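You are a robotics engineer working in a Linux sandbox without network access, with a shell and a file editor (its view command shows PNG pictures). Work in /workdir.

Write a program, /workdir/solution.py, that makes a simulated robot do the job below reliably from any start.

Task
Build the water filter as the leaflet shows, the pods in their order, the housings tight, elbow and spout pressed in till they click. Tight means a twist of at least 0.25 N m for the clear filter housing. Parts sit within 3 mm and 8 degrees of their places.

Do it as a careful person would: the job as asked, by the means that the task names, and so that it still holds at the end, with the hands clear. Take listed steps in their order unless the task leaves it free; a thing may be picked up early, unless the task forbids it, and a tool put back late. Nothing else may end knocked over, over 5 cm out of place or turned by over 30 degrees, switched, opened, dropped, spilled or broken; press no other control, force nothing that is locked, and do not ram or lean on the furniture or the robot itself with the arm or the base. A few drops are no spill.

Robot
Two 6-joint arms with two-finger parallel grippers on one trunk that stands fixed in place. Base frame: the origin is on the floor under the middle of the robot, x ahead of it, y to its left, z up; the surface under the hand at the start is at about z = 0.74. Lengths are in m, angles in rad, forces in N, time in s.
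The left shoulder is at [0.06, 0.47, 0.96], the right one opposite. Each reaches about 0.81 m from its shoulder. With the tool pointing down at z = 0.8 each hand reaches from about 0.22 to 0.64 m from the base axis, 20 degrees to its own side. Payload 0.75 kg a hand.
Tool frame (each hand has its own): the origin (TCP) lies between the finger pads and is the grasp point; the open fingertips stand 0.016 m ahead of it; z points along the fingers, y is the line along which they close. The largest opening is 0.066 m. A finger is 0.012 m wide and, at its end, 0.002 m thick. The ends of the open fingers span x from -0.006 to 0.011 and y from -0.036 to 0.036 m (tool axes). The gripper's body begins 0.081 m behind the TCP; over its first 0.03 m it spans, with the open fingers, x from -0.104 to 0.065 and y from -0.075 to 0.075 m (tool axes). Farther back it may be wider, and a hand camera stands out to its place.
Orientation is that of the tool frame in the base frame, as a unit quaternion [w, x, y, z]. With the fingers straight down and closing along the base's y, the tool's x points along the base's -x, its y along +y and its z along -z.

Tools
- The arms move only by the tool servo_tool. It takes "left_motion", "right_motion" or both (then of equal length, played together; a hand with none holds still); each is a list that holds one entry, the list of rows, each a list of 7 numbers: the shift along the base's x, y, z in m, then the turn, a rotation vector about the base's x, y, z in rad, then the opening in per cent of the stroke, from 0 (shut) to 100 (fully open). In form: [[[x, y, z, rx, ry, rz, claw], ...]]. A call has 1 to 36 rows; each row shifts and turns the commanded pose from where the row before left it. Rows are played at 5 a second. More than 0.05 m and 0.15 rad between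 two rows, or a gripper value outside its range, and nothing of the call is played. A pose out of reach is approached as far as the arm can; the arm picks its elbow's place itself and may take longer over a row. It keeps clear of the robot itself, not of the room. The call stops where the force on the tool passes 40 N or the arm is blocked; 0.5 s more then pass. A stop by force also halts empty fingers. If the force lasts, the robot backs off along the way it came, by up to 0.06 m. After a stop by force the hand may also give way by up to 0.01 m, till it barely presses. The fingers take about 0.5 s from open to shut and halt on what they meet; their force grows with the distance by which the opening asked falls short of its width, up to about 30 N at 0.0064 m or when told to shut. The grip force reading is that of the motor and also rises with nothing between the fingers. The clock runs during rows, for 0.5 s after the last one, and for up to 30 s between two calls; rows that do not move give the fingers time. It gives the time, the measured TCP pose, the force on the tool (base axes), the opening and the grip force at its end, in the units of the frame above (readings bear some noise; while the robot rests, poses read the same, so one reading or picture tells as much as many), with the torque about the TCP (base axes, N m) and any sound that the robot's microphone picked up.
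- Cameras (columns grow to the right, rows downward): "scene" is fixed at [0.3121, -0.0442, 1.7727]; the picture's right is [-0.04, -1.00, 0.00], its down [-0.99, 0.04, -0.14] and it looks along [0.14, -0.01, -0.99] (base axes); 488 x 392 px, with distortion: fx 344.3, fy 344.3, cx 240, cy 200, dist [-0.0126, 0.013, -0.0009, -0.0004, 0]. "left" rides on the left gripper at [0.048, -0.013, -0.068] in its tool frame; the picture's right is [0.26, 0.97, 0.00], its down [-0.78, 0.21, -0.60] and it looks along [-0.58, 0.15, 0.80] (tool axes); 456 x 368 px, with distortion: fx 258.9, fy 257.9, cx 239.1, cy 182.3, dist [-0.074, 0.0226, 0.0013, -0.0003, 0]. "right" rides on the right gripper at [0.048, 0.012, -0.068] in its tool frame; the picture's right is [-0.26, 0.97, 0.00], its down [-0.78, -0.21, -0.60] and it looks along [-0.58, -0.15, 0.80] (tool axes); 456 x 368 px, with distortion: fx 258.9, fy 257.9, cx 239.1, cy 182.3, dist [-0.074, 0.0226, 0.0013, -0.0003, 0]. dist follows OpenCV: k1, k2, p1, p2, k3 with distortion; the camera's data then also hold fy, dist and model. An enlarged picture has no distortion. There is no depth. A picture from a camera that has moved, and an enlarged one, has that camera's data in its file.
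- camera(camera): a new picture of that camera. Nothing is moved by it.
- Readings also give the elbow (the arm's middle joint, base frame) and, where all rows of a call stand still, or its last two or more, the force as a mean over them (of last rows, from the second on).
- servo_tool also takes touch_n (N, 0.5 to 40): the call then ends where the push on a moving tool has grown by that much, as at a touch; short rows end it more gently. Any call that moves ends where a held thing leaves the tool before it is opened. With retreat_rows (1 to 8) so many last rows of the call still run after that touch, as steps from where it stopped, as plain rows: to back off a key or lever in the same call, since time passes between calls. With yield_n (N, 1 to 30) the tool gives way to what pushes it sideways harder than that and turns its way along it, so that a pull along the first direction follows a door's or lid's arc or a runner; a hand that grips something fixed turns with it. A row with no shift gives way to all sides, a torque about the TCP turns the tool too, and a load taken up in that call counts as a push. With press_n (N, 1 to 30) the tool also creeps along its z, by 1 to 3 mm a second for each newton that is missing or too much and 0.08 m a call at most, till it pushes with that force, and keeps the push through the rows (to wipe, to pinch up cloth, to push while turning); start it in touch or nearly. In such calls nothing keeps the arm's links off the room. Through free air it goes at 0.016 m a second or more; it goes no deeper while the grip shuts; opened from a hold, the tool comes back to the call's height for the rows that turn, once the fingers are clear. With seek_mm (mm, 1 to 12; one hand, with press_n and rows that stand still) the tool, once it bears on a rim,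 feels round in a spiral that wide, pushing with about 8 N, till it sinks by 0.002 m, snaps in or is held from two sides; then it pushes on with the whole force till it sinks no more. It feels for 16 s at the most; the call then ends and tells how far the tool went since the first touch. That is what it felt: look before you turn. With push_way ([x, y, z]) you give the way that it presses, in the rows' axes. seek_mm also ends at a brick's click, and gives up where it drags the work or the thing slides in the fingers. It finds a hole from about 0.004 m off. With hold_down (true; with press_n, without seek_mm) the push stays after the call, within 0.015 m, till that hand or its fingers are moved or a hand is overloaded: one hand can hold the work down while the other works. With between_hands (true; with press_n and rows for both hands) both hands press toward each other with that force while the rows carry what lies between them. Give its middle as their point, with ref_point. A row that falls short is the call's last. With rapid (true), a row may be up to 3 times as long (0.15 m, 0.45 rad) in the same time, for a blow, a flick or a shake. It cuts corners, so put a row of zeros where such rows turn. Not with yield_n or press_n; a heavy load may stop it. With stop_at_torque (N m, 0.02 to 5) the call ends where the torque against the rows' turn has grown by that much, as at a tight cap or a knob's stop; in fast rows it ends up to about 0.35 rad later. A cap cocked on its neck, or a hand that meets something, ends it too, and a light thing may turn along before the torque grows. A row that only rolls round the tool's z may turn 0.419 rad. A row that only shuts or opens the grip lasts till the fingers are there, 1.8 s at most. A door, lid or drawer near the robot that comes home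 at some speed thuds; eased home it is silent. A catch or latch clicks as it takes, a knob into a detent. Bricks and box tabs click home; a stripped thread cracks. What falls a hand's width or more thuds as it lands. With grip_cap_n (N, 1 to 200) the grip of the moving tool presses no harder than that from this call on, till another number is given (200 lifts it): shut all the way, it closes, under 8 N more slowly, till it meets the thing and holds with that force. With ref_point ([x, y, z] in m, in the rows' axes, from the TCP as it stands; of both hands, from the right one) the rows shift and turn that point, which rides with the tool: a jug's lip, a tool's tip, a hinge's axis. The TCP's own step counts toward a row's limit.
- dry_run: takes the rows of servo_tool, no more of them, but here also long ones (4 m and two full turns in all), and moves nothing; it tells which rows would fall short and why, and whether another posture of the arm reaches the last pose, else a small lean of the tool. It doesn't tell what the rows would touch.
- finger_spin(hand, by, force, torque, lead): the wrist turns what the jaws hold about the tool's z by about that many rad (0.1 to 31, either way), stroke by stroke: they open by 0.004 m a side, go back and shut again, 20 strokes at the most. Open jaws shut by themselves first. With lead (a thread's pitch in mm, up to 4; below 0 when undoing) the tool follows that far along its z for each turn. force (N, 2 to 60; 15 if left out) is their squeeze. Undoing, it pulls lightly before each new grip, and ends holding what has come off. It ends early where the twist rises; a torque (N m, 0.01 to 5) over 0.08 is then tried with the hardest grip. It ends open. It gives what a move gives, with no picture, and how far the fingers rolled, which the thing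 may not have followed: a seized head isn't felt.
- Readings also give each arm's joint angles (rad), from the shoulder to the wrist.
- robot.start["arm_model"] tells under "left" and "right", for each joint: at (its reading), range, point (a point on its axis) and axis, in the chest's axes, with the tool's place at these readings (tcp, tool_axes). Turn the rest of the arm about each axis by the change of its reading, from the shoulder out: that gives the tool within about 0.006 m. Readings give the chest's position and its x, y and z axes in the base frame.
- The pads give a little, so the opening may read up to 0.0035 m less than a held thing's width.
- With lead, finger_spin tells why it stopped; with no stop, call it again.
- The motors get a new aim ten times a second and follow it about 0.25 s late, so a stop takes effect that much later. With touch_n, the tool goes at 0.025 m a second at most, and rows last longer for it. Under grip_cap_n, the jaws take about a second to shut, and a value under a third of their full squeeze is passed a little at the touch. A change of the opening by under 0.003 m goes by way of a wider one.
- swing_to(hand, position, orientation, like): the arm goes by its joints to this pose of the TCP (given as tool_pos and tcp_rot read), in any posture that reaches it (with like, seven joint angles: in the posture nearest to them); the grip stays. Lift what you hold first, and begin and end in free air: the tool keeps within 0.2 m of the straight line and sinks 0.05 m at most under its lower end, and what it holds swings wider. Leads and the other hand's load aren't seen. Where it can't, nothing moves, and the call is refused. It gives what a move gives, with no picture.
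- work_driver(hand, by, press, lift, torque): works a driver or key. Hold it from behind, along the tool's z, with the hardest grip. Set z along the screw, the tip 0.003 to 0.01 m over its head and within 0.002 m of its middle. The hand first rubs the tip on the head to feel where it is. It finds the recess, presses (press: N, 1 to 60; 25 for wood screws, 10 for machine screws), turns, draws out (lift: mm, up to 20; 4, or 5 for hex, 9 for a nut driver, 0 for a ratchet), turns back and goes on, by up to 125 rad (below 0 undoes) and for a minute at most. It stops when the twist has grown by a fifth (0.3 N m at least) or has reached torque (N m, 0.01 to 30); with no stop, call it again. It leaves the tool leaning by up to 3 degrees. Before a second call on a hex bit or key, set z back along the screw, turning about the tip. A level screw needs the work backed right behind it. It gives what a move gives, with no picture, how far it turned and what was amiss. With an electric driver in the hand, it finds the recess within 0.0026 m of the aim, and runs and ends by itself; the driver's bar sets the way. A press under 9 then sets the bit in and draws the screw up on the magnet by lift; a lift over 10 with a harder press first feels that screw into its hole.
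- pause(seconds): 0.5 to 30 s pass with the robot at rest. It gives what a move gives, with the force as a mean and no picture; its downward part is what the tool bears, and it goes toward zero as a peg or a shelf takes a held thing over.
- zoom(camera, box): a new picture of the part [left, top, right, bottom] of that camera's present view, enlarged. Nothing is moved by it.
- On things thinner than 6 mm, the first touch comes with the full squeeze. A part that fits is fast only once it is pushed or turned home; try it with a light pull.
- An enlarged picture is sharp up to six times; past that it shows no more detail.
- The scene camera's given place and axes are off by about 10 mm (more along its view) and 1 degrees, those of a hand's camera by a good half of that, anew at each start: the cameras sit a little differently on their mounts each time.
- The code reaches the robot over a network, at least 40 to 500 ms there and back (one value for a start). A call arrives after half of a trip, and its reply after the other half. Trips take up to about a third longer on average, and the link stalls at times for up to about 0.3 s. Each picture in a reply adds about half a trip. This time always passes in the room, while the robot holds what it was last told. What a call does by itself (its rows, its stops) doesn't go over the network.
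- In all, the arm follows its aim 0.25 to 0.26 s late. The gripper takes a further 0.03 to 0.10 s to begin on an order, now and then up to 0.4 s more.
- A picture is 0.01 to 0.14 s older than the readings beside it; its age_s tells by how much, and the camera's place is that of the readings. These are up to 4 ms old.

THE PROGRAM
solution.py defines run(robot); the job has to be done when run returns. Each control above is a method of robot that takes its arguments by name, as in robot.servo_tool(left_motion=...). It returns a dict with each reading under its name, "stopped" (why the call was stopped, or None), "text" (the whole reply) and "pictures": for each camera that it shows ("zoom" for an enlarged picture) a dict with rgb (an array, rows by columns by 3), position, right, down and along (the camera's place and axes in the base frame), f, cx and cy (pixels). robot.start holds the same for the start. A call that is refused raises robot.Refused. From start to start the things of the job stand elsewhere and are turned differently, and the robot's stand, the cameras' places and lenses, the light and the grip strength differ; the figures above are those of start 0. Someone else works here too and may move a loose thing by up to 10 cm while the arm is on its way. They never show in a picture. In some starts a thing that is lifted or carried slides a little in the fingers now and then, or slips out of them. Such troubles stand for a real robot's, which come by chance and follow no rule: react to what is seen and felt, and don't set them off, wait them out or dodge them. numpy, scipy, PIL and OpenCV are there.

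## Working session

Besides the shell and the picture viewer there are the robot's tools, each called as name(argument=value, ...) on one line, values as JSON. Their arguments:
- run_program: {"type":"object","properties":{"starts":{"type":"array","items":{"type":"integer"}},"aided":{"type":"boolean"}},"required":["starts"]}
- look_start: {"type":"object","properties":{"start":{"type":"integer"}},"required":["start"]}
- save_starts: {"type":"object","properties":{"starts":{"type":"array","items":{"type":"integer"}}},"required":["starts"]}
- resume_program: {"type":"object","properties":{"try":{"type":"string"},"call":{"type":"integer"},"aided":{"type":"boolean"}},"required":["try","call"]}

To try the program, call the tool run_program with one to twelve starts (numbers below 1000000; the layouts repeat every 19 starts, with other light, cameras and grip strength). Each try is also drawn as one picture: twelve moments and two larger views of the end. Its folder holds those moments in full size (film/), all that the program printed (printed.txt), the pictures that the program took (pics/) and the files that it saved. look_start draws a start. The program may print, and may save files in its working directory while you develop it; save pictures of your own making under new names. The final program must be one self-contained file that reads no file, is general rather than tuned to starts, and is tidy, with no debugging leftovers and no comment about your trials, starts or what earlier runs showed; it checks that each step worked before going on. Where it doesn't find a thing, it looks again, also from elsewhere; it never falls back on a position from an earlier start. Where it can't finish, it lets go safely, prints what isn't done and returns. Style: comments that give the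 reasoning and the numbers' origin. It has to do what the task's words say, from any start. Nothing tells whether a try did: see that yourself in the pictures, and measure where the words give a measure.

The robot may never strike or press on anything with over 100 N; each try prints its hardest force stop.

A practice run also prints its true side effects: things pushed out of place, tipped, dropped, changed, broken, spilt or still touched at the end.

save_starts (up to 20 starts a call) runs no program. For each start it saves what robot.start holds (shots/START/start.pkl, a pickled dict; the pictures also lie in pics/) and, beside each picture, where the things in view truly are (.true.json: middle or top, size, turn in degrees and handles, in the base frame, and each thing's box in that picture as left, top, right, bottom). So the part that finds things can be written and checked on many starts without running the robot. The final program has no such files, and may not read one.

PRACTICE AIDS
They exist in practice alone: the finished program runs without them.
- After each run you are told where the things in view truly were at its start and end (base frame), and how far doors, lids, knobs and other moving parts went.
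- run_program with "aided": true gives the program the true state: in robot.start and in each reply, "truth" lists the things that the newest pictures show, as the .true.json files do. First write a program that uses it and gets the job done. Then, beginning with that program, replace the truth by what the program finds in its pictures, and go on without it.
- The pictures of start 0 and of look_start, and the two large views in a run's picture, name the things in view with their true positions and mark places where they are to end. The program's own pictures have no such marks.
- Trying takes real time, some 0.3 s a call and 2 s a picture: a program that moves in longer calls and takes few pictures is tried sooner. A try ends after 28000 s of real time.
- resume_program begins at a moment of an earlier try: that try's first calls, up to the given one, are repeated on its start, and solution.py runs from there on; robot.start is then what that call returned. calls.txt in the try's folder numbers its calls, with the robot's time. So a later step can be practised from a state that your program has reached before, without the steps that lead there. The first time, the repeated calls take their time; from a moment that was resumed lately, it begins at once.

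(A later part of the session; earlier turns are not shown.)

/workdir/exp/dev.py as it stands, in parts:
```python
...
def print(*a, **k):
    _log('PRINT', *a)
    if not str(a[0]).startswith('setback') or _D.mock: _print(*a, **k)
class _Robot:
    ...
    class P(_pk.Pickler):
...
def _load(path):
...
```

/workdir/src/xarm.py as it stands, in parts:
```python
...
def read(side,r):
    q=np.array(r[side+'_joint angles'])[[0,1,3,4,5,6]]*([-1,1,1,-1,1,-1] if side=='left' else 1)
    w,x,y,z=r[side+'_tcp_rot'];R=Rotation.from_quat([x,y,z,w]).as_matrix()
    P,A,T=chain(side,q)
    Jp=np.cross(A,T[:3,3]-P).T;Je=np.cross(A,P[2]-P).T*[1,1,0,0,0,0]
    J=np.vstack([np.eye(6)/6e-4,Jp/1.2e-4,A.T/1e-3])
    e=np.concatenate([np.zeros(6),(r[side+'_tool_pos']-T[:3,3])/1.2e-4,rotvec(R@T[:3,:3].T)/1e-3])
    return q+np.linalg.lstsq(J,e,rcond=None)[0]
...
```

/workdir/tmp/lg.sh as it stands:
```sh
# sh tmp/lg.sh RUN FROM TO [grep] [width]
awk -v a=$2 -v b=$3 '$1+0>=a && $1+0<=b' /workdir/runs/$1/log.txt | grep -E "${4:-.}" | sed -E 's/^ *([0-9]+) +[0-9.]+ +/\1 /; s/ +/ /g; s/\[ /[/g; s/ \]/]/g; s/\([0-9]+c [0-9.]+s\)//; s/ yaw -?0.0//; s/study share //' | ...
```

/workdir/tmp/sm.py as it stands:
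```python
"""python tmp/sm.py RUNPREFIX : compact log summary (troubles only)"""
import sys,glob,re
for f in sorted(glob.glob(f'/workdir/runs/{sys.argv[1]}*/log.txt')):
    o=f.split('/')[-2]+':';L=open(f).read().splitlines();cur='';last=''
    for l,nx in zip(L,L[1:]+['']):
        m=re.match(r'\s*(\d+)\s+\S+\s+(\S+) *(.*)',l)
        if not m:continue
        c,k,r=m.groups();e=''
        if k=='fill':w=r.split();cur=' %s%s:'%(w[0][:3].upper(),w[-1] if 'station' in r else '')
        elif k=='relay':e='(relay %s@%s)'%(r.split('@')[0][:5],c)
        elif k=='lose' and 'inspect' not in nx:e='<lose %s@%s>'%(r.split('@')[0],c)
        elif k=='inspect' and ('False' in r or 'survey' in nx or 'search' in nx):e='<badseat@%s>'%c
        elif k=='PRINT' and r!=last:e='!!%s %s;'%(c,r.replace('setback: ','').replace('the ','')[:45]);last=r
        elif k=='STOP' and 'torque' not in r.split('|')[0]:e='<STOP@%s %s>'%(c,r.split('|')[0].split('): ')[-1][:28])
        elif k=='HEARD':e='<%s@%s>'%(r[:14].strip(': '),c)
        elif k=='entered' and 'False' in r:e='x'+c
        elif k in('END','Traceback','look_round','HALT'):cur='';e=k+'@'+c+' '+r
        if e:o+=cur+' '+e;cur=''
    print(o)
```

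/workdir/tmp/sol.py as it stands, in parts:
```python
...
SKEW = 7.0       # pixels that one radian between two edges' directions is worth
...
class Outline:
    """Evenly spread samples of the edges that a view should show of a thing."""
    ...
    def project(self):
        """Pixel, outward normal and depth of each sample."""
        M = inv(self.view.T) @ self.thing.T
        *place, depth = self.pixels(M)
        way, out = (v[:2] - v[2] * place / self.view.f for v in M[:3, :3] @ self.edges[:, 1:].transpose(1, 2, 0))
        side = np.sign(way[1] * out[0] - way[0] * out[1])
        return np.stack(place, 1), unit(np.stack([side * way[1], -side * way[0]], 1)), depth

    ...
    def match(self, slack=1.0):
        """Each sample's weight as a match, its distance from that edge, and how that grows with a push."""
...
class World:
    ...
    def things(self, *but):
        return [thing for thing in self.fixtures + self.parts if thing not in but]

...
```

```bash
cd /workdir && python tmp/sm.py 027 | cut -c1-900; sh tmp/lg.sh 027_start20 575 650 . 210
```

```text
027_start20: GRE3: (relay green@398) CAP3: x608 x619 x630 x642 !!643 cap does not go in; !!646 cap is not as it was taken; !!649 not done: cap at station 3, housing at statio; !!652 cap is not as it was taken; !!658 not done: getting hands clear; END@658 14 seats; real 1916s cpu 166s
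027_start21: RIN3: x168 HOU3: (relay housi@797) ELB: (relay elbow@899) (relay elbow@921) <snap@987> SPO: <badseat@1046> <badseat@1083> <badseat@1125> <badseat@1166> <badseat@1200> <badseat@1235> !!1265 spout does not sit right; SPO: <badseat@1269> <badseat@1304> <badseat@1341> <badseat@1375> <badseat@1407> <badseat@1444> <badseat@1479> SPO: <badseat@1513> <badseat@1563> <badseat@1606> <badseat@1644> x1690 <badseat@1717> <badseat@1753> <snap@1767> <pop@1768> <badseat@1788> x1815 !!1830 not done: spout; END@1831 19 seats; real 7861s cpu 283s
027_start22: RIN1: x91 x105 !!109 left arm stopped: it fell short; RIN1: !!132 fingers did not get ring; RIN1: !!147 not done: ring at station 1, ring at station ; END@150 0 seats; real 535s cpu 85s
027_start23: WHI1: x299 x311 x323 !!338 white cartridge has gone astray; HOU2: (relay housi@668) (relay housi@690) HOU1: <STOP@900 the held thing left the tool> !!900 left arm stopped: stopped in row 28 (left han; <lose housing@900> ELB: (relay elbow@1022) !!1034 elbow is not as it was taken; !!1040 not done: elbow, spout; !!1043 elbow is not as it was taken; !!1049 not done: getting hands clear; END@1049 18 seats; real 4728s cpu 170s
027_start24: TUB1: !!186 out of reach; PUR3: <badseat@525> CAP2: (relay cap@595) HOU1: (relay housi@790) !!823 housing cannot be put there as it is held; HOU3: (relay housi@934) ELB: (relay elbow@1052) !!1085 elbow cannot be put there as it is held; ELB: !!1113 elbow is not as it was taken; ELB: !!1141 not done: elbow, spout; END@1151 18 seats; real 5197s cpu 188s
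027_start26: TUB2: !!215 no tube is within reach; TUB2: !!223 not done: tube at station 2, tube at station ; END@223 4 seats; real 712s cpu 111s
027_start27: PUR3: x487 HOU3: (relay housi@796) ELB: (relay elbow@905) !!953 elbow is not as it was taken; ELB: <snap@1039> <pop@1040> SPO: <badseat@1084> x1112 <badseat@1134> <badseat@1163> <badseat@1198> <badseat@1236> <badseat@1276> !!1305 spout does not sit right; SPO: <badseat@1309> <badseat@1352> <badseat@1390> <snap@1405> <pop@1406> <badseat@1427> <badseat@1460> <badseat@1507> <badseat@1544> SPO: <badseat@1580> <badseat@1612> <badseat@1647> <badseat@1690> <snap@1732> !!1739 spout has not clicked home; !!1739 not done: spout; END@1739 19 seats; real 6253s cpu 271s
027_start28: (relay black@64) PUR3: !!487 purple pod is not where it was; PUR3: <lose purple pod@492> HOU2: !!650 housing is not as it was taken; !!656 not done: housing at station 2, housing at st; !!659 housing is not as it was taken; !!665 not done: getting hands clear; END@665 15 seats; real 1642s cpu 139s
027_start29: (relay white@64) TUB1: <lose cap@195> PUR3: x503 ELB: (relay elbow@897) !!929 elbow is not as it was taken; !!935 not done: elbow, spout; !!938 elbow is not as it was taken; !!944 not done: getting hands clear; END@944 18 seats; real 3899s cpu 174s
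575 [0.67 0.65] | cap d[0. 0. -0.] r0.2 tilt 0.3 | plate [0.1 0. 0.2 2.3] cam [-4.6 1. 0.4] | vs mouth [1.2 -0.6 -7.7] foot [1.5 -0.6 1.3] 
575 entered -> True 
575 release L base plate@[546. -38. 774.] t0
576 grip -> w 38.6 
578 travel -> off [2. 1. 3.2] 1.1deg q [0.4 -0.4 2.3 -0.7 1.2 1.8] 
578 lose cap@[549. -38. 885.] t0
581 inspect cap True share 0.67 tilt 0.4 | vs mouth [1.5 -0.6 -8.8] foot [1.8 -0.6 0.2] 
582 CHECKPOINT fill cap at station 3 real 1498s cpu 146s mem 367MB
582 fill cap at station 3
586 survey -> missing [] weak [] 
586 access -> cap@[632. -165. 757.] t43 [] 3.0 
586 plan -> right c5.7 [cap@[632. -165. 757.] t43 c3.0 hd72 tl33 q[0.4 1.1 0.8 0.5 1. -0.3]] [cap@[548. -128. 884.] t0 c2.7 hd100 tl60 q[0.3 0.9 1. 1.1 1.3 -1.8]] True 
586 pick R cap@[632. -165. 757.] t43 
586 reach_for R cap@[632. -165. 757.] t43 
587 travel -> off [-1.5 -1.5 -1.8] 0.9deg q [0.3 1. 0.9 0.5 1. -0.4] 
590 settle -> off [0.3 -0.5 -0.4] 0.2deg trim [2. -6. 5. 6. -4. -5.] 
591 [0.62] | cap d[0.7 1.4 -0.6] r2.1 tilt 40.5 
592 advance -> off [-0.1 1.1 1.] 0.4deg F [-11.2 -4.1 3.2] 
593 grip -> w 18.5 
595 [0.39] | cap d[-0.6 -0.1 0.9] r2.2 tilt 43.0 
595 [0.4] | cap d[-0.1 3.8 0.3] r2.0 tilt 42.8 
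596 travel -> off [-1.6 0.1 -2.8] 1.1deg q [0.9 0.9 1. -1.2 1.4 1.8] 
596 insert R cap at station 3 0.000
598 [0.43 0.65] | cap d[-0.8 -1.4 -0.2] r0.4 tilt 1.0 | plate [2.5 1.7 -1.6 6.4] cam [0.2 -0.2 -2.2] | vs mouth [-6.2 -3. 15.] foot [-6.2 -3. 24.] 
598 [0.45 0.65] | cap d[-0.3 -1.9 -0.4] r0.1 tilt 1.1 | plate [0.3 0.2 0. 1.3] cam [0.5 -0.1 -0.1] | vs mouth [-6.3 -3.7 14.9] foot [-6.3 -3.7 23.9] 
598 core purple pod share 0.49 tilt 0.3 top [-5. 2.3]
601 settle -> off [0.5 0. 1.2] 0.5deg trim [3. -9. 7. -11. -3. 6.] 
603 [0.46 0.68] | cap d[-0.4 0.1 0.] r0.1 tilt 0.4 | plate [-0.3 0. 0.1 -1.9] cam [0.4 -0.1 -1.9] | vs mouth [0.5 0.3 8.2] foot [-4.5 2.7 17.2] 
603 [0.46 0.68] | cap d[-0.2 0.1 0.] r0.1 tilt 0.4 | plate [0.1 0. -0. 0.5] cam [0.2 0. -0.] | vs mouth [0.4 0.3 8.2] foot [-4.6 2.6 17.2] 
605 advance -> off [1.2 1.4 7.6] 1.2deg F [-1.5 -0.9 7.2] 
608 [0.46 0.66] | cap d[-0.4 0.1 0.] r0.1 tilt 0.9 | plate [-0.4 0. 0.1 -1.9] cam [0.2 -0. -1.6] | vs mouth [2.8 -1.2 -0.9] foot [-2.2 1.1 8.1] 
608 [0.46 0.67] | cap d[-0.3 0. 0.] r0.1 tilt 0.9 | plate [0. 0.1 0.1 0.3] cam [0.1 0. 0.] | vs mouth [2.7 -1.3 -0.9] foot [-2.3 1. 8.1] 
608 entered -> False 
611 [0.47 0.66] | cap d[-0. 0. -0.] r0.1 tilt 0.4 | plate [0.1 0.3 -0.8 -0.2] cam [0.2 0.4 -2.4] | vs mouth [-0.8 -0.4 6.4] foot [-5.8 1.9 15.4] 
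611 [0.48 0.66] | cap d[0.2 -0.1 -0.] r0.1 tilt 0.5 | plate [0.1 0.1 0. 0.3] cam [0.1 0.1 0.] | vs mouth [-0.7 -0.6 6.3] foot [-5.7 1.7 15.3] 
611 core purple pod share 0.48 tilt 0.6 top [-3.2 -0.3]
612 settle -> off [-0.4 -0.1 -0.] 0.2deg trim [3. -6. -1. -9. 1. 3.] 
614 [0.47 0.66] | cap d[0. 0. 0.] r0.1 tilt 0.4 | plate [-0.1 -0.1 0.7 -0.] cam [0.5 0.3 -1.6] | vs mouth [-0.3 0. 6.3] foot [-3.5 -0.3 15.3] 
614 [0.48 0.66] | cap d[0.2 -0.1 0.] r0.1 tilt 0.5 | plate [0.1 0.1 0.1 0.4] cam [0.2 0. 0.1] | vs mouth [-0.3 -0.1 6.2] foot [-3.5 -0.4 15.2] 
616 advance -> off [2. 0.8 7.6] 1.3deg F [-4.8 -5.6 8.7] 
619 [0.45 0.65] | cap d[-0.5 0.3 0.] r0.1 tilt 0.4 | plate [-0.2 0.1 0.2 -0.6] cam [0.5 0. -1.3] | vs mouth [3.2 -2.1 -0.9] foot [-0.1 -2.4 8.1] 
619 [0.45 0.65] | cap d[-0.7 0.4 0.] r0.1 tilt 0.4 | plate [-0.1 -0. 0. -0.4] cam [-0.1 -0.1 -0.] | vs mouth [3.2 -2. -0.9] foot [-0.1 -2.2 8.1] 
619 entered -> False 
622 [0.47 0.67] | cap d[0.3 -0.2 0.] r0.1 tilt 0.6 | plate [-0.1 0. -0.7 -0.5] cam [0.1 0.7 -1.7] | vs mouth [1.3 0.3 7.5] foot [-1.9 0. 16.5] 
622 [0.49 0.66] | cap d[0.8 -0.5 -0.1] r0.1 tilt 0.8 | plate [0.2 0.1 0. 0.5] cam [0.2 0.1 0.1] | vs mouth [1.6 0. 7.4] foot [-1.6 -0.2 16.4] 
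622 core purple pod share 0.46 tilt 0.7 top [-2.4 -1.8]
623 settle -> off [-0. -0.4 -1.5] 0.4deg trim [3. -12. 6. -12. -5. 8.] 
625 [0.43 0.64] | cap d[-0.3 0.2 0.1] r0.1 tilt 0.9 | plate [0.1 -0.1 0.4 1.] cam [0.6 0.5 -1.2] | vs mouth [-0.7 -0.3 5.1] foot [-3.1 -2.1 14.1] 
625 [0.43 0.65] | cap d[-0.4 0.3 0.1] r0.2 tilt 0.9 | plate [-0. -0. 0. -0.2] cam [-0. -0. -0.] | vs mouth [-0.7 -0.2 5.2] foot [-3.2 -2. 14.2] 
627 advance -> off [1.7 1.2 7.7] 1.4deg F [-1.6 -1.1 6.8] 
630 [0.47 0.66] | cap d[0. -0.2 -0.] r0.1 tilt 0.8 | plate [-0.4 -0. 0.1 -1.2] cam [0.4 0.2 -1.1] | vs mouth [3.9 -1.2 -0.8] foot [1.5 -3. 8.2] 
630 [0.47 0.66] | cap d[0. -0.1 -0.1] r0.2 tilt 0.9 | plate [-0.1 0. 0. -0.1] cam [-0. -0. -0.] | vs mouth [3.9 -1.1 -0.9] foot [1.5 -2.9 8.1] 
630 entered -> False 
633 [0.46 0.66] | cap d[-0.4 0.2 0.1] r0.1 tilt 0.8 | plate [-0.3 -0.1 -0.6 -1.8] cam [-0.3 0.7 -1.6] | vs mouth [0.6 1.3 7.6] foot [-1.8 -0.4 16.6] 
633 [0.47 0.66] | cap d[-0.5 0.2 0.] r0.0 tilt 0.9 | plate [-0.1 -0.1 -0.1 -0.5] cam [-0.2 0.2 0.] | vs mouth [0.7 1.5 7.6] foot [-1.8 -0.3 16.6] 
633 core purple pod share 0.49 tilt 0.8 top [-0.2 -2.1]
635 settle -> off [0.2 -0.2 -1.3] 0.1deg trim [2. -12. 9. -13. -6. 8.] 
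637 [0.45 0.69] | cap d[0. 0. -0.] r0.0 tilt 0.8 | plate [0.3 0. 0.7 1.] cam [0.1 0.3 -1.1] | vs mouth [-0.2 -0.3 4.9] foot [-0.4 -2.5 13.9] 
637 [0.47 0.69] | cap d[0.3 -0.1 -0.] r0.0 tilt 0.8 | plate [0.1 0.1 0.1 0.3] cam [0.1 0.1 0.1] | vs mouth [-0.1 -0.5 4.9] foot [-0.3 -2.6 13.8] 
639 advance -> off [1.9 0.9 7.6] 1.1deg F [0.9 1.4 6.1] 
642 [0.46 0.66] | cap d[-0.2 0.1 0.] r0.1 tilt 0.6 | plate [-0. 0.1 -0.2 0.7] cam [0.3 0.4 -1.3] | vs mouth [3.2 -1.8 -1.] foot [3. -3.9 8.] 
642 [0.45 0.67] | cap d[-0. 0. 0.] r0.1 tilt 0.7 | plate [0. 0. 0. 0.1] cam [-0. 0.1 0.1] | vs mouth [3.3 -1.9 -1.] foot [3.1 -4. 8.] 
642 entered -> False 
643 PRINT setback: the cap does not go in
645 travel -> off [2.1 -0.4 1.9] 0.5deg q [1. 1. 1.2 -0.8 1.8 2.4] 
645 set_down R 
646 [0.23] | cap d[-0.4 1.6 0.4] r1.4 tilt 1.0 
646 [0.23] | cap d[-0.5 1.9 0.5] r1.8 tilt 1.4 
646 PRINT setback: the cap is not as it was taken
648 travel -> off [1.5 -1.4 0.2] 0.7deg q [1. 1. 1.2 -0.8 1.8 2.4] 
648 set_down R 
649 [0.24] | cap d[-0.4 1.5 0.4] r1.7 tilt 1.1 
649 [0.24] | cap d[-1.4 4.1 0.5] r1.9 tilt 1.3 
649 PRINT setback: the cap is not as it was taken
649 PRINT not done: cap at station 3, housing at station 2, housing at station 1, housing at station 3, elbow, spout
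```

```bash
cd /workdir && cat tmp/mont.py exp/draw.py; cd runs/027_start20/v && python ../../../tmp/mont.py /workdir/tmp/a.png 2 0.9 0591.jpg 0595.jpg 0603.jpg 0608.jpg 0611c.jpg 0646.jpg
```

```text
import sys,cv2,numpy as np
def mont(files,out,cols=3,scale=1):
    ims=[cv2.imread(f) if isinstance(f,str) else f for f in files]
    ims=[cv2.resize(i,None,fx=scale,fy=scale,interpolation=cv2.INTER_CUBIC if scale>1 else cv2.INTER_AREA) for i in ims]
    h=max(i.shape[0] for i in ims);w=max(i.shape[1] for i in ims)
    rows=(len(ims)+cols-1)//cols
    M=np.zeros((h*rows,w*cols,3),np.uint8)
    for k,i in enumerate(ims):
        M[k//cols*h:k//cols*h+i.shape[0],k%cols*w:k%cols*w+i.shape[1]]=i
    cv2.imwrite(out,M)
if __name__=='__main__':
    mont(sys.argv[4:],sys.argv[1],int(sys.argv[2]),float(sys.argv[3]))
def draw(view, things, others=(), scale=1.0, about=None, size=None, text=''):
    lo,hi=view.low,view.high
    if about is not None:
        c=apply(inv(view.T),about);u=c[:2]/c[2]*view.f;w=view.f*size/2/c[2];lo,hi=u-w,u+w;scale=scale/(2*w)
    W,H=((hi-lo)*scale+.01).astype(int);g=(np.stack(np.meshgrid(np.arange(W),np.arange(H)),-1)/scale+lo)/view.f
    im=np.zeros((H,W,3),np.uint8)
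    for p in view.pictures:
        k1,k2,p1,p2,_=p.get('dist',np.zeros(5));x,y=g[...,0],g[...,1];r=x*x+y*y;k=1+k1*r+k2*r*r
        m=np.stack([(x*k+2*p1*x*y+p2*(r+2*x*x))*p['f']+p['cx']-.5,(y*k+p1*(r+2*y*y)+2*p2*x*y)*p.get('fy',p['f'])+p['cy']-.5],-1).astype(np.float32)
        cv2.remap(np.ascontiguousarray(np.asarray(p['rgb'],np.uint8)[...,::-1]),m,None,cv2.INTER_LINEAR,im,cv2.BORDER_TRANSPARENT)
    im=np.clip(im*(235/max(np.quantile(im[::4,::4],.98),80)),0,255).astype(np.uint8)
    for t in things:
        o=Outline(t,view,[*things,*others],300)
        if not len(o.edges):continue
        for u,w in zip((o.project()[0]-lo)*scale,o.match()[0]):
            cv2.circle(im,(int(u[0]*8),int(u[1]*8)),7,(0,255,0) if w>.5 else (0,255,255) if w>.25 else (255,0,255),-1,cv2.LINE_AA,3)
    if view.T[2,1]>0 and view.T[2,3]<1.5:im=im[::-1,::-1].copy()
    cv2.putText(im,text,(3,13),0,.45,(0,0,0),3);cv2.putText(im,text,(3,13),0,.45,(255,255,0),1)
    return im
```

View /workdir/tmp/a.png

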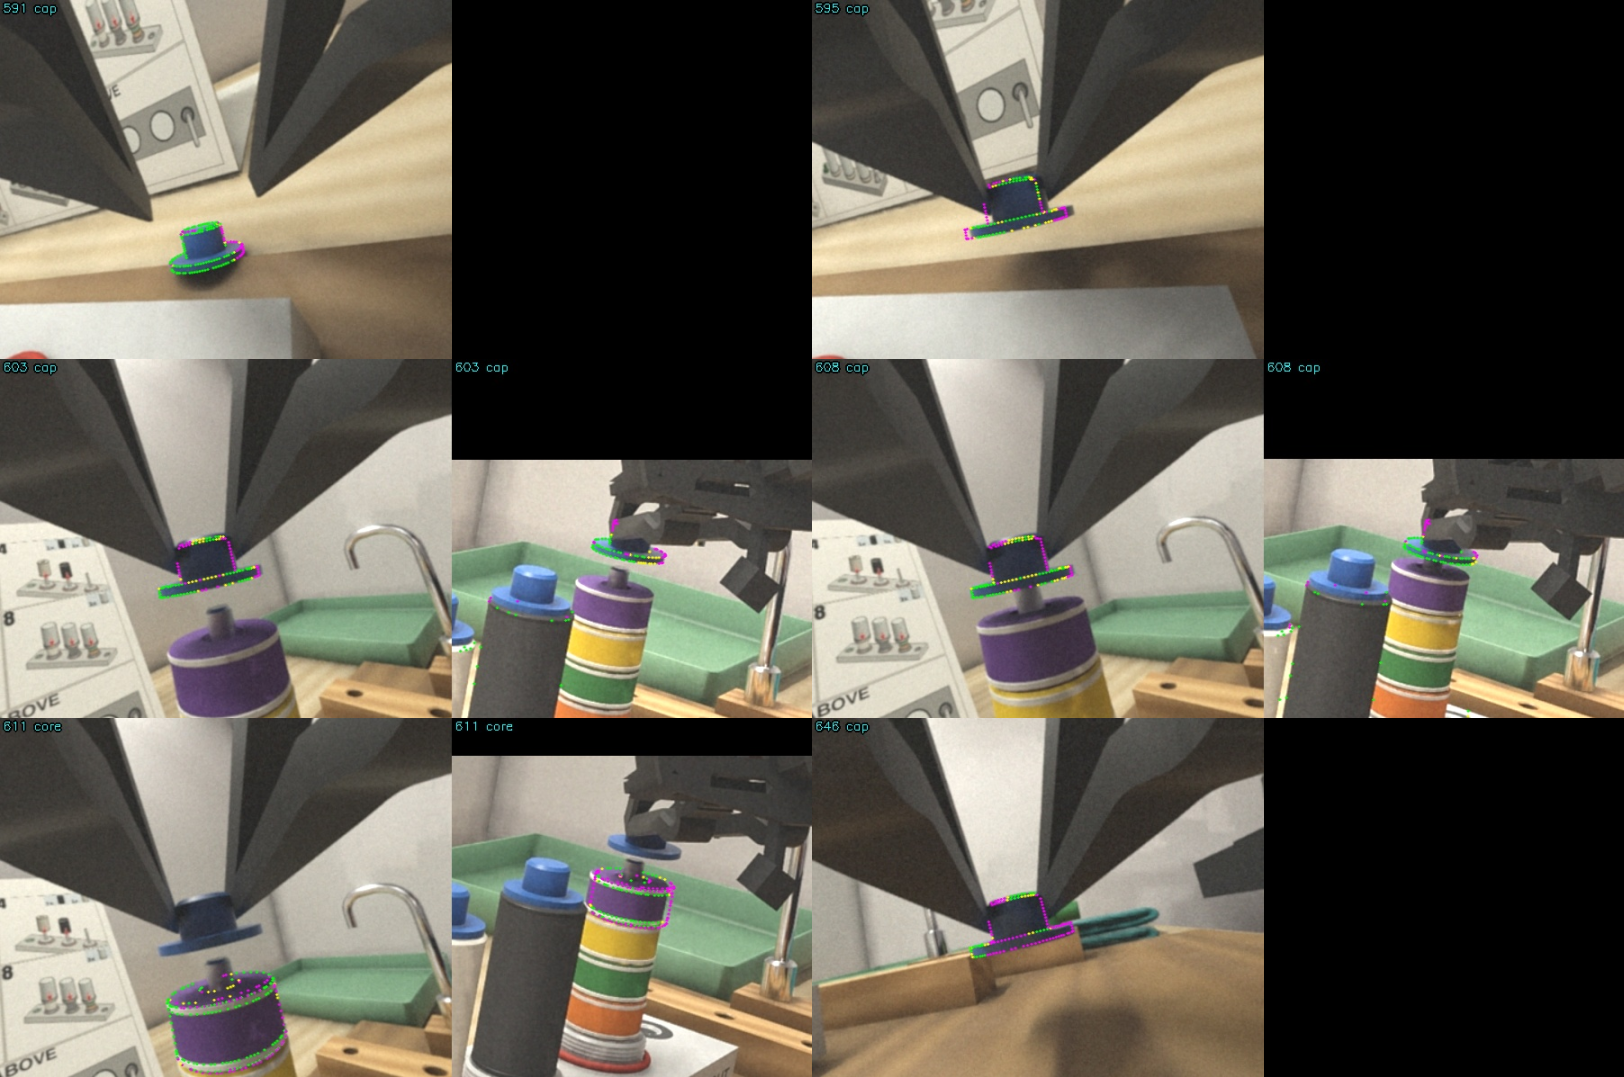

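```bash
cd /workdir && sh tmp/lg.sh 027_start28 636 651 'plan|study|grip|advance' 170; sh tmp/lg.sh 027_start23 1018 1035 'plan|study|grip|advance' 170;  sh tmp/lg.sh 027_start29 893 930 'plan|study|grip|advance|set_down' 170; ls runs/027_start28/v | grep -E '^06[45].*jpg' | tr '\n' ' '; ls runs/027_start23/v | grep -E '^10[23].*jpg' | tr '\n' ' '; ls runs/027_start29/v | grep -E '^09[0-2].*jpg' | tr '\n' ' '
```

```text
640 plan -> left c2.8 [housing@[442. 282. 809.] t0 c1.2 hd44 tl45 q[-0.8 0.5 1.8 0.8 1.1 -2.2]] [housing@[538. -24. 848.] t0 c1.6 hd-52 tl45 q[-0.7 0.9 1. -0.2 0.5 0.2]] 
644 [0.6] | housing d[-0.4 -5.5 2.3] r0.6 tilt 0.6 
646 [0.61] | housing d[-0.4 -5.5 2.3] r0.3 tilt 0.3 
647 advance -> off [0.6 -0.3 -1.3] 0.2deg F [1.2 -0.6 1.7] 
648 grip -> w 55.5 
650 [0.32] | housing d[-1.1 -2.5 -1.2] r3.2 tilt 3.4 
650 [0.28] | housing d[0.8 -0.9 0.] r1.0 tilt 1.2 
1022 plan -> right c35.0 [elbow@[456. -380. 779.] t0 c5.9 hd-90 tl50 q[0.5 0.8 1.6 -0.7 1.4 -0.7]] [elbow@[484. 7. 762.] t90 c11.2 hd0 tl40 q[1. 1. 1.1 -0.8 0.8 1.5]] Fal
1026 [0.65] | elbow d[2.1 3.9 0.9] r1.6 tilt 1.6 
1028 [0.64] | elbow d[2. 4. 0.7] r0.8 tilt 0.8 
1029 advance -> off [-0.7 -0.1 -0.9] 0.5deg F [-1.8 -0.7 2.2] 
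1030 grip -> w 36.3 
1032 [0.63] | elbow d[-0.1 0.5 0.5] r0.4 tilt 0.3 
1034 [0.28] | elbow d[0.1 0. -0.1] r0.3 tilt 90.2 
1034 [0.29] | elbow d[0.2 -0. -0.1] r0.2 tilt 90.1 
897 plan -> right c34.2 [elbow@[404. -361. 780.] t0 c4.7 hd-90 tl65 q[0.7 0.9 1.5 -0.7 1.7 2.7]] [elbow@[408. -173. 762.] t90 c12.7 hd-90 tl25 q[0.8 1. 1. -0.2 1.5 -0.6]]
902 [0.57] | elbow d[1.5 0.2 -0.5] r1.3 tilt 1.3 
903 advance -> off [0.5 1. -0.3] 0.6deg F [-5.7 -4. 3.4] 
904 grip -> w 36.2 
906 [0.39] | elbow d[0.1 0.6 0.5] r2.7 tilt 3.1 
906 [0.39] | elbow d[0.1 0.4 0.5] r3.3 tilt 3.6 
908 set_down R 
909 [0.68] | elbow d[0.2 -0.1 -0.] r0.9 tilt 90.7 
912 grip -> w 55.3 
914 [0.72] | elbow d[0.1 0.4 -2.] r2.3 tilt 92.2 
919 plan -> left c10.5 [elbow@[407. -173. 760.] t92 c5.4 hd-92 tl52 q[-0.9 1.1 0.9 -1.2 0.6 1.5]] [elbow@[529. 98. 789.] t0 c5.1 hd-89 tl40 q[-0.4 0.8 1.3 -0.9 0.9 -1.5]]
923 [0.48] | elbow d[-1.9 0.7 4.5] r2.8 tilt 89.8 
925 [0.46] | elbow d[-1.5 0.6 4.7] r2.9 tilt 89.6 
926 advance -> off [-1. -0.3 -0.6] 0.5deg F [-7.5 7.7 3.5] 
927 grip -> w 36.2 
929 [0.25] | elbow d[-1.3 -2.2 1.4] r1.5 tilt 90.1 
929 [0.27] | elbow d[-2.2 -7.1 -0.6] r7.1 tilt 83.2 
0644.jpg 0646.jpg 0650.jpg 0653.jpg 0656.jpg 0659.jpg 1026.jpg 1028.jpg 1032.jpg 1034.jpg 1037.jpg 0902.jpg 0906.jpg 0909.jpg 0914.jpg 0923.jpg 0925.jpg 0929.jpg 
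```

```bash
cd /workdir/runs && python ../tmp/mont.py /workdir/tmp/a.png 4 0.8 027_start28/v/0646.jpg 027_start28/v/0650.jpg 027_start23/v/1032.jpg 027_start23/v/1034.jpg 027_start29/v/0906.jpg 027_start29/v/0925.jpg 027_start29/v/0929.jpg 027_start24/v/1113.jpg 027_start24/v/1141.jpg 027_start27/v/0953.jpg 027_start27/v/0988.jpg 027_start28/v/0653.jpg
```

```text
(no output)
```

View /workdir/tmp/a.png

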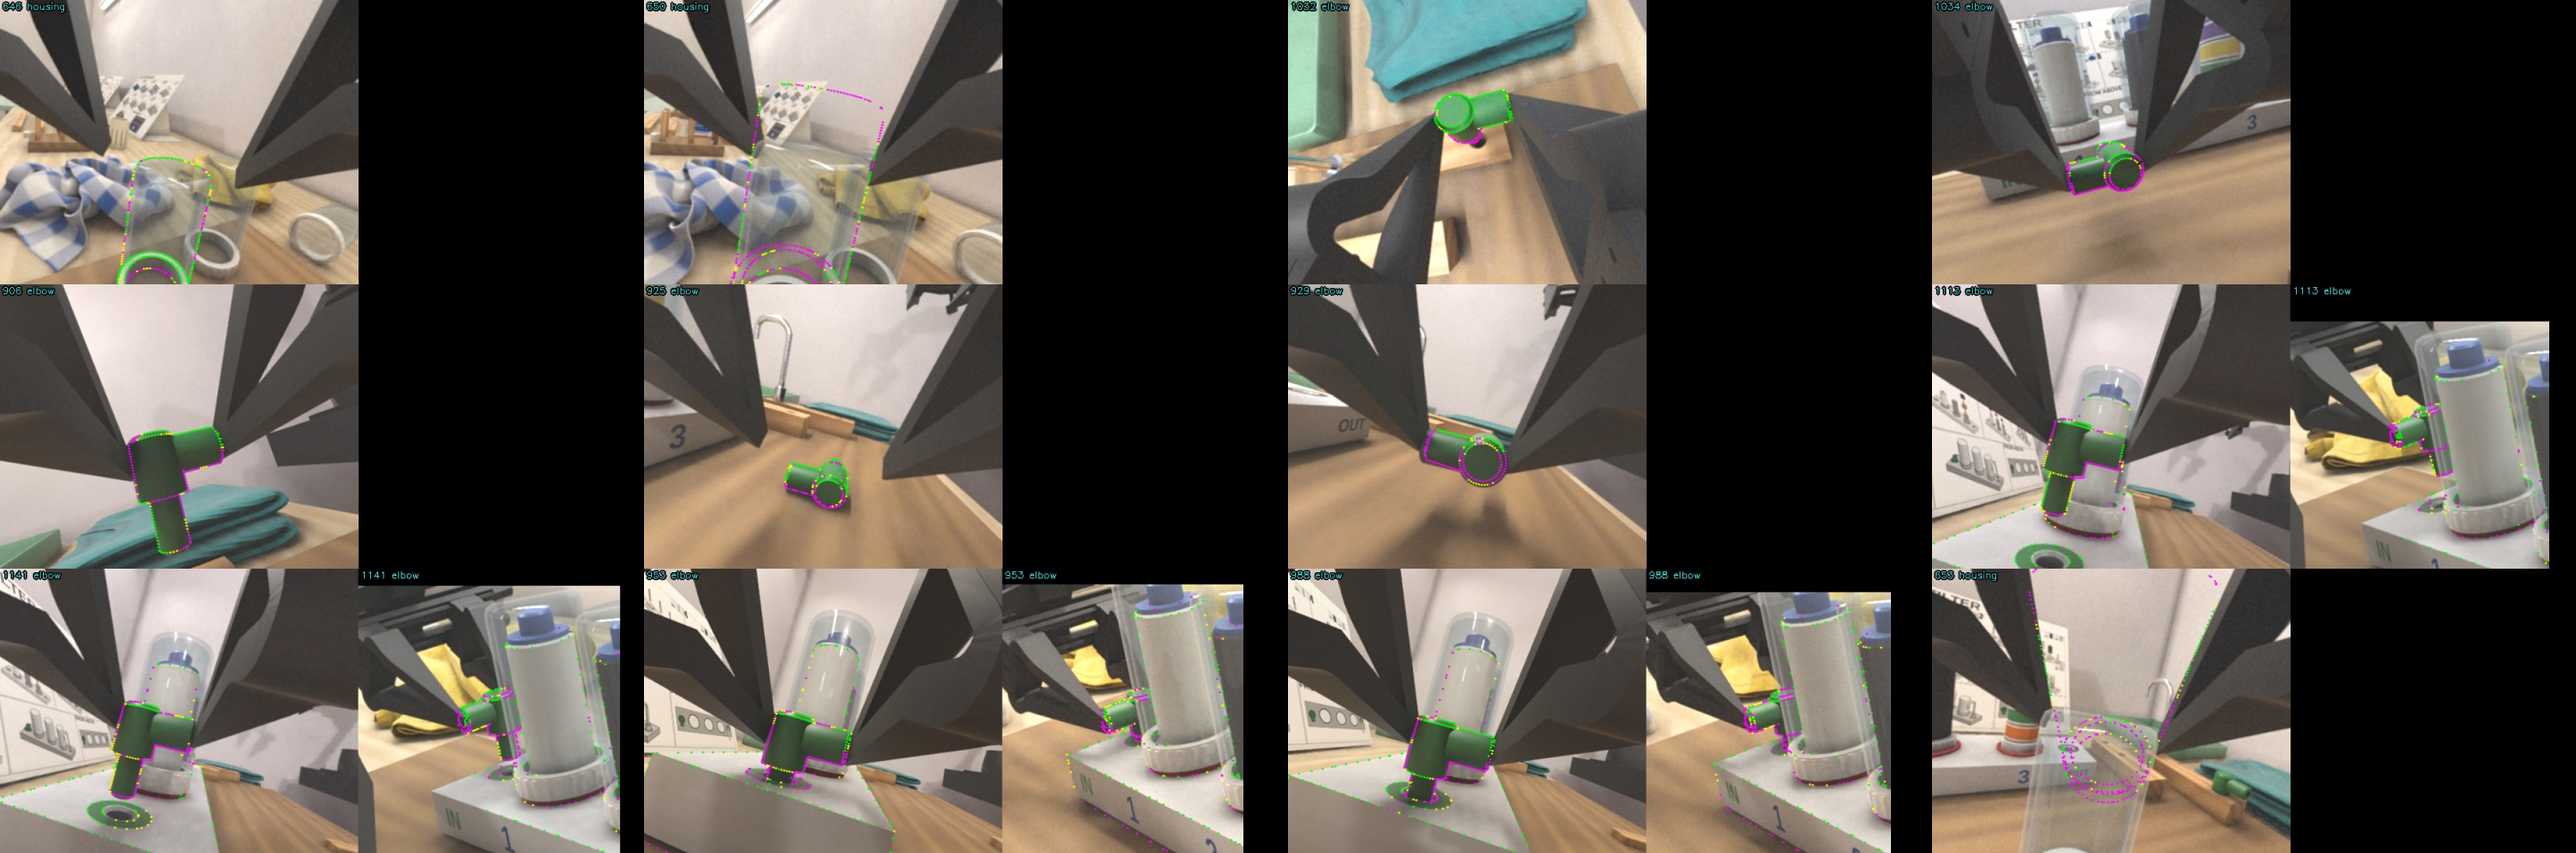

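```bash
cd /workdir && cat > tmp/c3.py <<'E'
exec(open('/workdir/tmp/dl.py').read())
np.set_printoptions(precision=2)
for r,c in (('29',929),('24',1113),('27',953),('23',1034),('20',646),('20',603)):
    h,views,fr,cur=_load(f'runs/027_start{r}/v/{c:04d}.pkl');v=views[0];p=fr[0].subject
    o=Outline(p,v,h.world.things());w=o.match()[0];pl,n,d=o.project()
    col=o.colours.copy();o.colours=0*col;w0=o.match()[0]
    i=cKDTree(np.c_[v.place,SKEW*v.normal]).query(np.c_[pl,SKEW*n])[1]
    bad=(w<.25)&(w0>.5)
    print(r,c,'white',v.white,'share %.2f any %.2f'%(w.mean(),w0.mean()),'bad',bad.sum(),'hsv q',np.quantile(v.hsv[:,i[bad]],[.1,.5,.9],axis=1).T.ravel(),'| good',np.median(v.hsv[:,i[w>.6]],1))
E
python tmp/c3.py; sh tmp/lg.sh 027_start21 1000 1086 'plan|study|grip|advance|inspect|entered' 200 | head -24; ls runs/027_start21/v | grep -E '^10[0-4].*jpg' | tr '\n' ' '
```

```text
29 929 white [179.18 172.82 167.19] share 0.12 any 0.29 bad 19 hsv q [ 65.91 107.84 133.92   0.14   0.2    0.22   0.25   0.28   0.71] | good [128.65   0.32   0.46]
24 1113 white [193.99 186.05 183.51] share 0.34 any 0.72 bad 36 hsv q [109.4  116.21 130.46   0.14   0.17   0.19   0.31   0.36   0.73] | good [125.76   0.28   0.44]
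27 953 white [241.17 228.47 215.32] share 0.25 any 0.63 bad 45 hsv q [101.25 125.66 133.64   0.1    0.13   0.18   0.22   0.31   0.7 ] | good [127.87   0.28   0.43]
23 1034 white [219.15 218.07 220.56] share 0.31 any 0.66 bad 46 hsv q [ 62.48  70.99 127.07   0.14   0.29   0.32   0.18   0.24   0.28] | good [128.17   0.31   0.45]
20 646 white [206.31 205.09 196.39] share 0.23 any 0.66 bad 51 hsv q [216.53 223.02 289.78   0.05   0.2    0.24   0.19   0.22   0.31] | good [221.11   0.37   0.46]
20 603 white [206.31 205.09 196.39] share 0.45 any 0.71 bad 22 hsv q [211.69 223.41 228.39   0.17   0.2    0.24   0.19   0.26   0.36] | good [221.02   0.37   0.47]
1005 [0.76] | spout d[-2.9 4.4 1.3] r3.2 tilt 3.2 
1007 [0.74] | spout d[-2.7 4.2 1.5] r3.4 tilt 3.4 
1008 advance -> off [0.1 0.6 0.8] 0.3deg F [0.9 0.7 1.6] 
1009 grip -> w 18.4 
1011 [0.77] | spout d[0.3 -0. 0.6] r4.0 tilt 4.2 
1015 [0.62 0.55] | spout d[0.2 0.1 -0.2] r0.5 tilt 0.5 | plate [0.3 -1.2 0.9 2.4] cam [0.8 0.9 3.9] | vs mouth [-2.2 0.5 15.2] foot [-2.2 0.4 33.2] 
1019 [0.64 0.54] | spout d[-0.8 2.3 -1.3] r6.1 tilt 6.2 | plate [0.1 0.2 -0.8 -0.4] cam [1.2 0.4 2.7] | vs mouth [0.9 -1.8 7.] foot [0.9 -1.9 25.] yaw 0.5 
1024 [0.65 0.54] | spout d[-0.1 0.3 -0.2] r1.4 tilt 1.2 | plate [-0.2 -0.1 -0.4 1.4] cam [0.8 0.9 2.6] | vs mouth [-0.8 -1.2 6.7] foot [-0.8 -1.2 24.7] yaw -0.4 
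1028 [0.65 0.54] | spout d[-0.3 1.4 0.] r1.0 tilt 1.2 | plate [-0.2 -0.1 0.1 0.5] cam [0.6 0.8 2.8] | vs mouth [-0.9 2.1 7.1] foot [-0.9 2.1 25.1] yaw -0.1 
1033 [0.65 0.52] | spout d[0. -0.3 -0.1] r0.4 tilt 0.0 | plate [0.3 -0. -0.1 -0.] cam [1.2 0.7 2.8] | vs mouth [0.2 -0.2 7.1] foot [0.2 -0.3 25.1] 
1035 advance -> off [-0. -0.5 -0.2] 0.1deg F [-2.9 -1. 2.5] 
1037 [0.62 0.42] | spout d[0.3 -0.8 0.] r1.5 tilt 1.3 | plate [-0.6 0.1 0.3 1.2] cam [1.6 -1.9 2.1] | vs mouth [0.9 -2.2 -9.5] foot [1. -2.3 8.5] yaw -0.5 
1037 entered -> True 
1039 advance -> off [1.5 -2.6 2.8] 1.0deg F [5.4 -2.2 9.3] 
1041 grip -> w 38.2 
1046 inspect spout True share 0.58 tilt 3.1 | vs mouth [1.5 -0.8 -10.6] foot [1.5 -0.8 7.4] yaw 3.7 
1050 plan -> right c2.4 [spout@[486. -183. 844.] t3 c1.1 hd111 tl38 q[0.3 1. 1. 0.7 1.3 -1.9]] [spout@[488. -182. 842.] t0 c1.2 hd110 tl40 q[0.3 1. 1. 0.7 1.3 -1.9]] True 
1054 [0.72] | spout d[0.2 -1.3 -4.8] r9.0 tilt 7.1 
1057 [0.69] | spout d[-0.2 0.9 -5.4] r2.2 tilt 1.7 
1059 [0.65] | spout d[-0.6 0.6 -5.8] r2.0 tilt 2.9 
1060 advance -> off [0.3 0.8 1.6] 0.4deg F [-9.2 -2.7 1.8] 
1061 grip -> w 18.4 
1063 [0.71] | spout d[1. -0.5 -0.7] r1.4 tilt 4.3 
1066 [0.64 0.5] | spout d[-0.1 0.2 -0.1] r0.9 tilt 1.0 | plate [0.2 -1.5 -0.4 2.3] cam [0.7 2.2 3.8] | vs mouth [-1.9 2. 16.1] foot [-1.9 1.9 34.1] yaw 0.1 
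1005.jpg 1007.jpg 1011.jpg 1015.jpg 1019.jpg 1024.jpg 1028.jpg 1033.jpg 1037.jpg 1046.jpg 
```

```bash
cd /workdir && for r in 21 27; do sh tmp/lg.sh 027_start$r 940 1900 'inspect' 200 | sed -E 's/vs mouth \[[^]]*\]//' | awk '{printf "%s; ", $0} END {print ""}' | sed 's/inspect //g; s/share //g' | cut -c1-1300; done; cd runs/027_start21/v; python - <<'E'
import cv2,numpy as np
a=cv2.imread('1037.jpg');b=cv2.imread('1046.jpg');c=cv2.imread('1059.jpg')
t=np.hstack([a,c]);w=max(t.shape[1],b.shape[1]);P=lambda i:np.pad(i,((0,0),(0,w-i.shape[1]),(0,0)))
cv2.imwrite('/workdir/tmp/a.png',np.vstack([P(t),P(b)]))
E
```

```text
977 elbow True 0.52 tilt 1.4 |  foot [0.8 0.3 0.5] yaw 1.3 ; 994 elbow True 0.54 tilt 1.6 |  foot [0.9 0. -0.8] yaw -0.4 ; 1046 spout True 0.58 tilt 3.1 |  foot [1.5 -0.8 7.4] yaw 3.7 ; 1083 spout True 0.54 tilt 3.4 |  foot [0.3 1.1 3.3] yaw 9.2 ; 1125 spout True 0.58 tilt 3.5 |  foot [-1. 2.5 3.5] yaw 7.1 ; 1166 spout True 0.58 tilt 2.7 |  foot [0.9 -0.7 7.4] yaw 7.0 ; 1200 spout True 0.58 tilt 3.7 |  foot [-0.8 2.5 3.6] yaw 9.2 ; 1235 spout True 0.58 tilt 3.2 |  foot [1.4 -0.9 7.5] yaw 6.6 ; 1269 spout True 0.54 tilt 3.5 |  foot [1.2 0.4 7.5] yaw 7.3 ; 1304 spout True 0.58 tilt 2.5 |  foot [0.3 -1.2 7.5] yaw 6.3 ; 1341 spout True 0.58 tilt 2.7 |  foot [0.4 -0.7 4.2] yaw 11.3 ; 1375 spout True 0.61 tilt 1.4 |  foot [-0.2 0.2 2.4] yaw 3.8 ; 1407 spout True 0.60 tilt 1.7 |  foot [-0.4 0.8 2.8] yaw 5.2 ; 1444 spout True 0.50 tilt 3.5 |  foot [1.1 0.1 8.] yaw 2.6 ; 1479 spout True 0.46 tilt 2.1 |  foot [1.1 -0.3 7.2] yaw 2.2 ; 1513 spout True 0.47 tilt 1.6 |  foot [-0.3 0.3 3.] yaw 4.2 ; 1563 spout True 0.47 tilt 2.3 |  foot [-0.5 1.2 2.8] yaw 0.1 ; 1606 spout True 0.46 tilt 1.7 |  foot [0.7 -1.1 6.7] yaw 0.6 ; 1644 spout True 0.51 tilt 2.6 |  foot [0.4 -1.1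 4.1] yaw 4.6 ; 1717 spout True 0.57 tilt 3.0 |  foot [0.7 -1.7 7.8] yaw -0.8 ; 1753 spout True 0.55 tilt 2.5 |  foot [-0.1 1.1
1029 elbow True 0.60 tilt 1.4 |  foot [0.6 -0. 0.6] yaw 2.7 ; 1046 elbow True 0.59 tilt 1.3 |  foot [0.9 -0. -0.8] yaw -0.6 ; 1084 spout True 0.55 tilt 3.3 |  foot [0.8 0.8 3.3] yaw 2.7 ; 1134 spout True 0.64 tilt 2.4 |  foot [0.2 0.4 3.] yaw 6.7 ; 1163 spout True 0.54 tilt 3.8 |  foot [0.4 1.3 3.1] yaw 4.6 ; 1198 spout True 0.65 tilt 2.5 |  foot [0.4 -0.8 2.8] yaw -0.6 ; 1236 spout True 0.53 tilt 3.3 |  foot [0.8 0.2 3.3] yaw 3.2 ; 1276 spout True 0.63 tilt 2.1 |  foot [0. -0.3 3.2] yaw 3.2 ; 1309 spout True 0.54 tilt 2.8 |  foot [1.2 0.7 2.3] yaw 2.4 ; 1352 spout True 0.54 tilt 3.6 |  foot [0.9 0.9 3.3] yaw 2.0 ; 1390 spout True 0.62 tilt 2.8 |  foot [0.5 0.3 3.1] yaw 9.4 ; 1427 spout True 0.65 tilt 2.5 |  foot [0.4 -0.8 3.] yaw -6.5 ; 1460 spout True 0.53 tilt 3.5 |  foot [1. 0.9 3.] yaw 5.0 ; 1507 spout True 0.53 tilt 3.0 |  foot [0.3 0.7 3.4] yaw 8.4 ; 1544 spout True 0.53 tilt 3.6 |  foot [0.7 0.9 3.3] yaw 4.9 ; 1580 spout True 0.63 tilt 2.9 |  foot [0.7 0.6 3.] yaw 8.3 ; 1612 spout True 0.53 tilt 3.7 |  foot [0.8 1.3 3.] yaw 5.3 ; 1647 spout True 0.66 tilt 9.5 |  foot [-0.6 0.9 8.9] yaw 8.1 ; 1690 spout True 0.57 tilt 2.8 |  foot [0.6 -0.8 2.5] yaw -3.2 ; 1721 spout True 0.56 tilt 3.1 |  foot [0.6 -0.8 2.2] yaw -6.2 ; 1739 spout True 0.65 tilt 0.3 |  foot [0.3 0.1 1.8] yaw
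```

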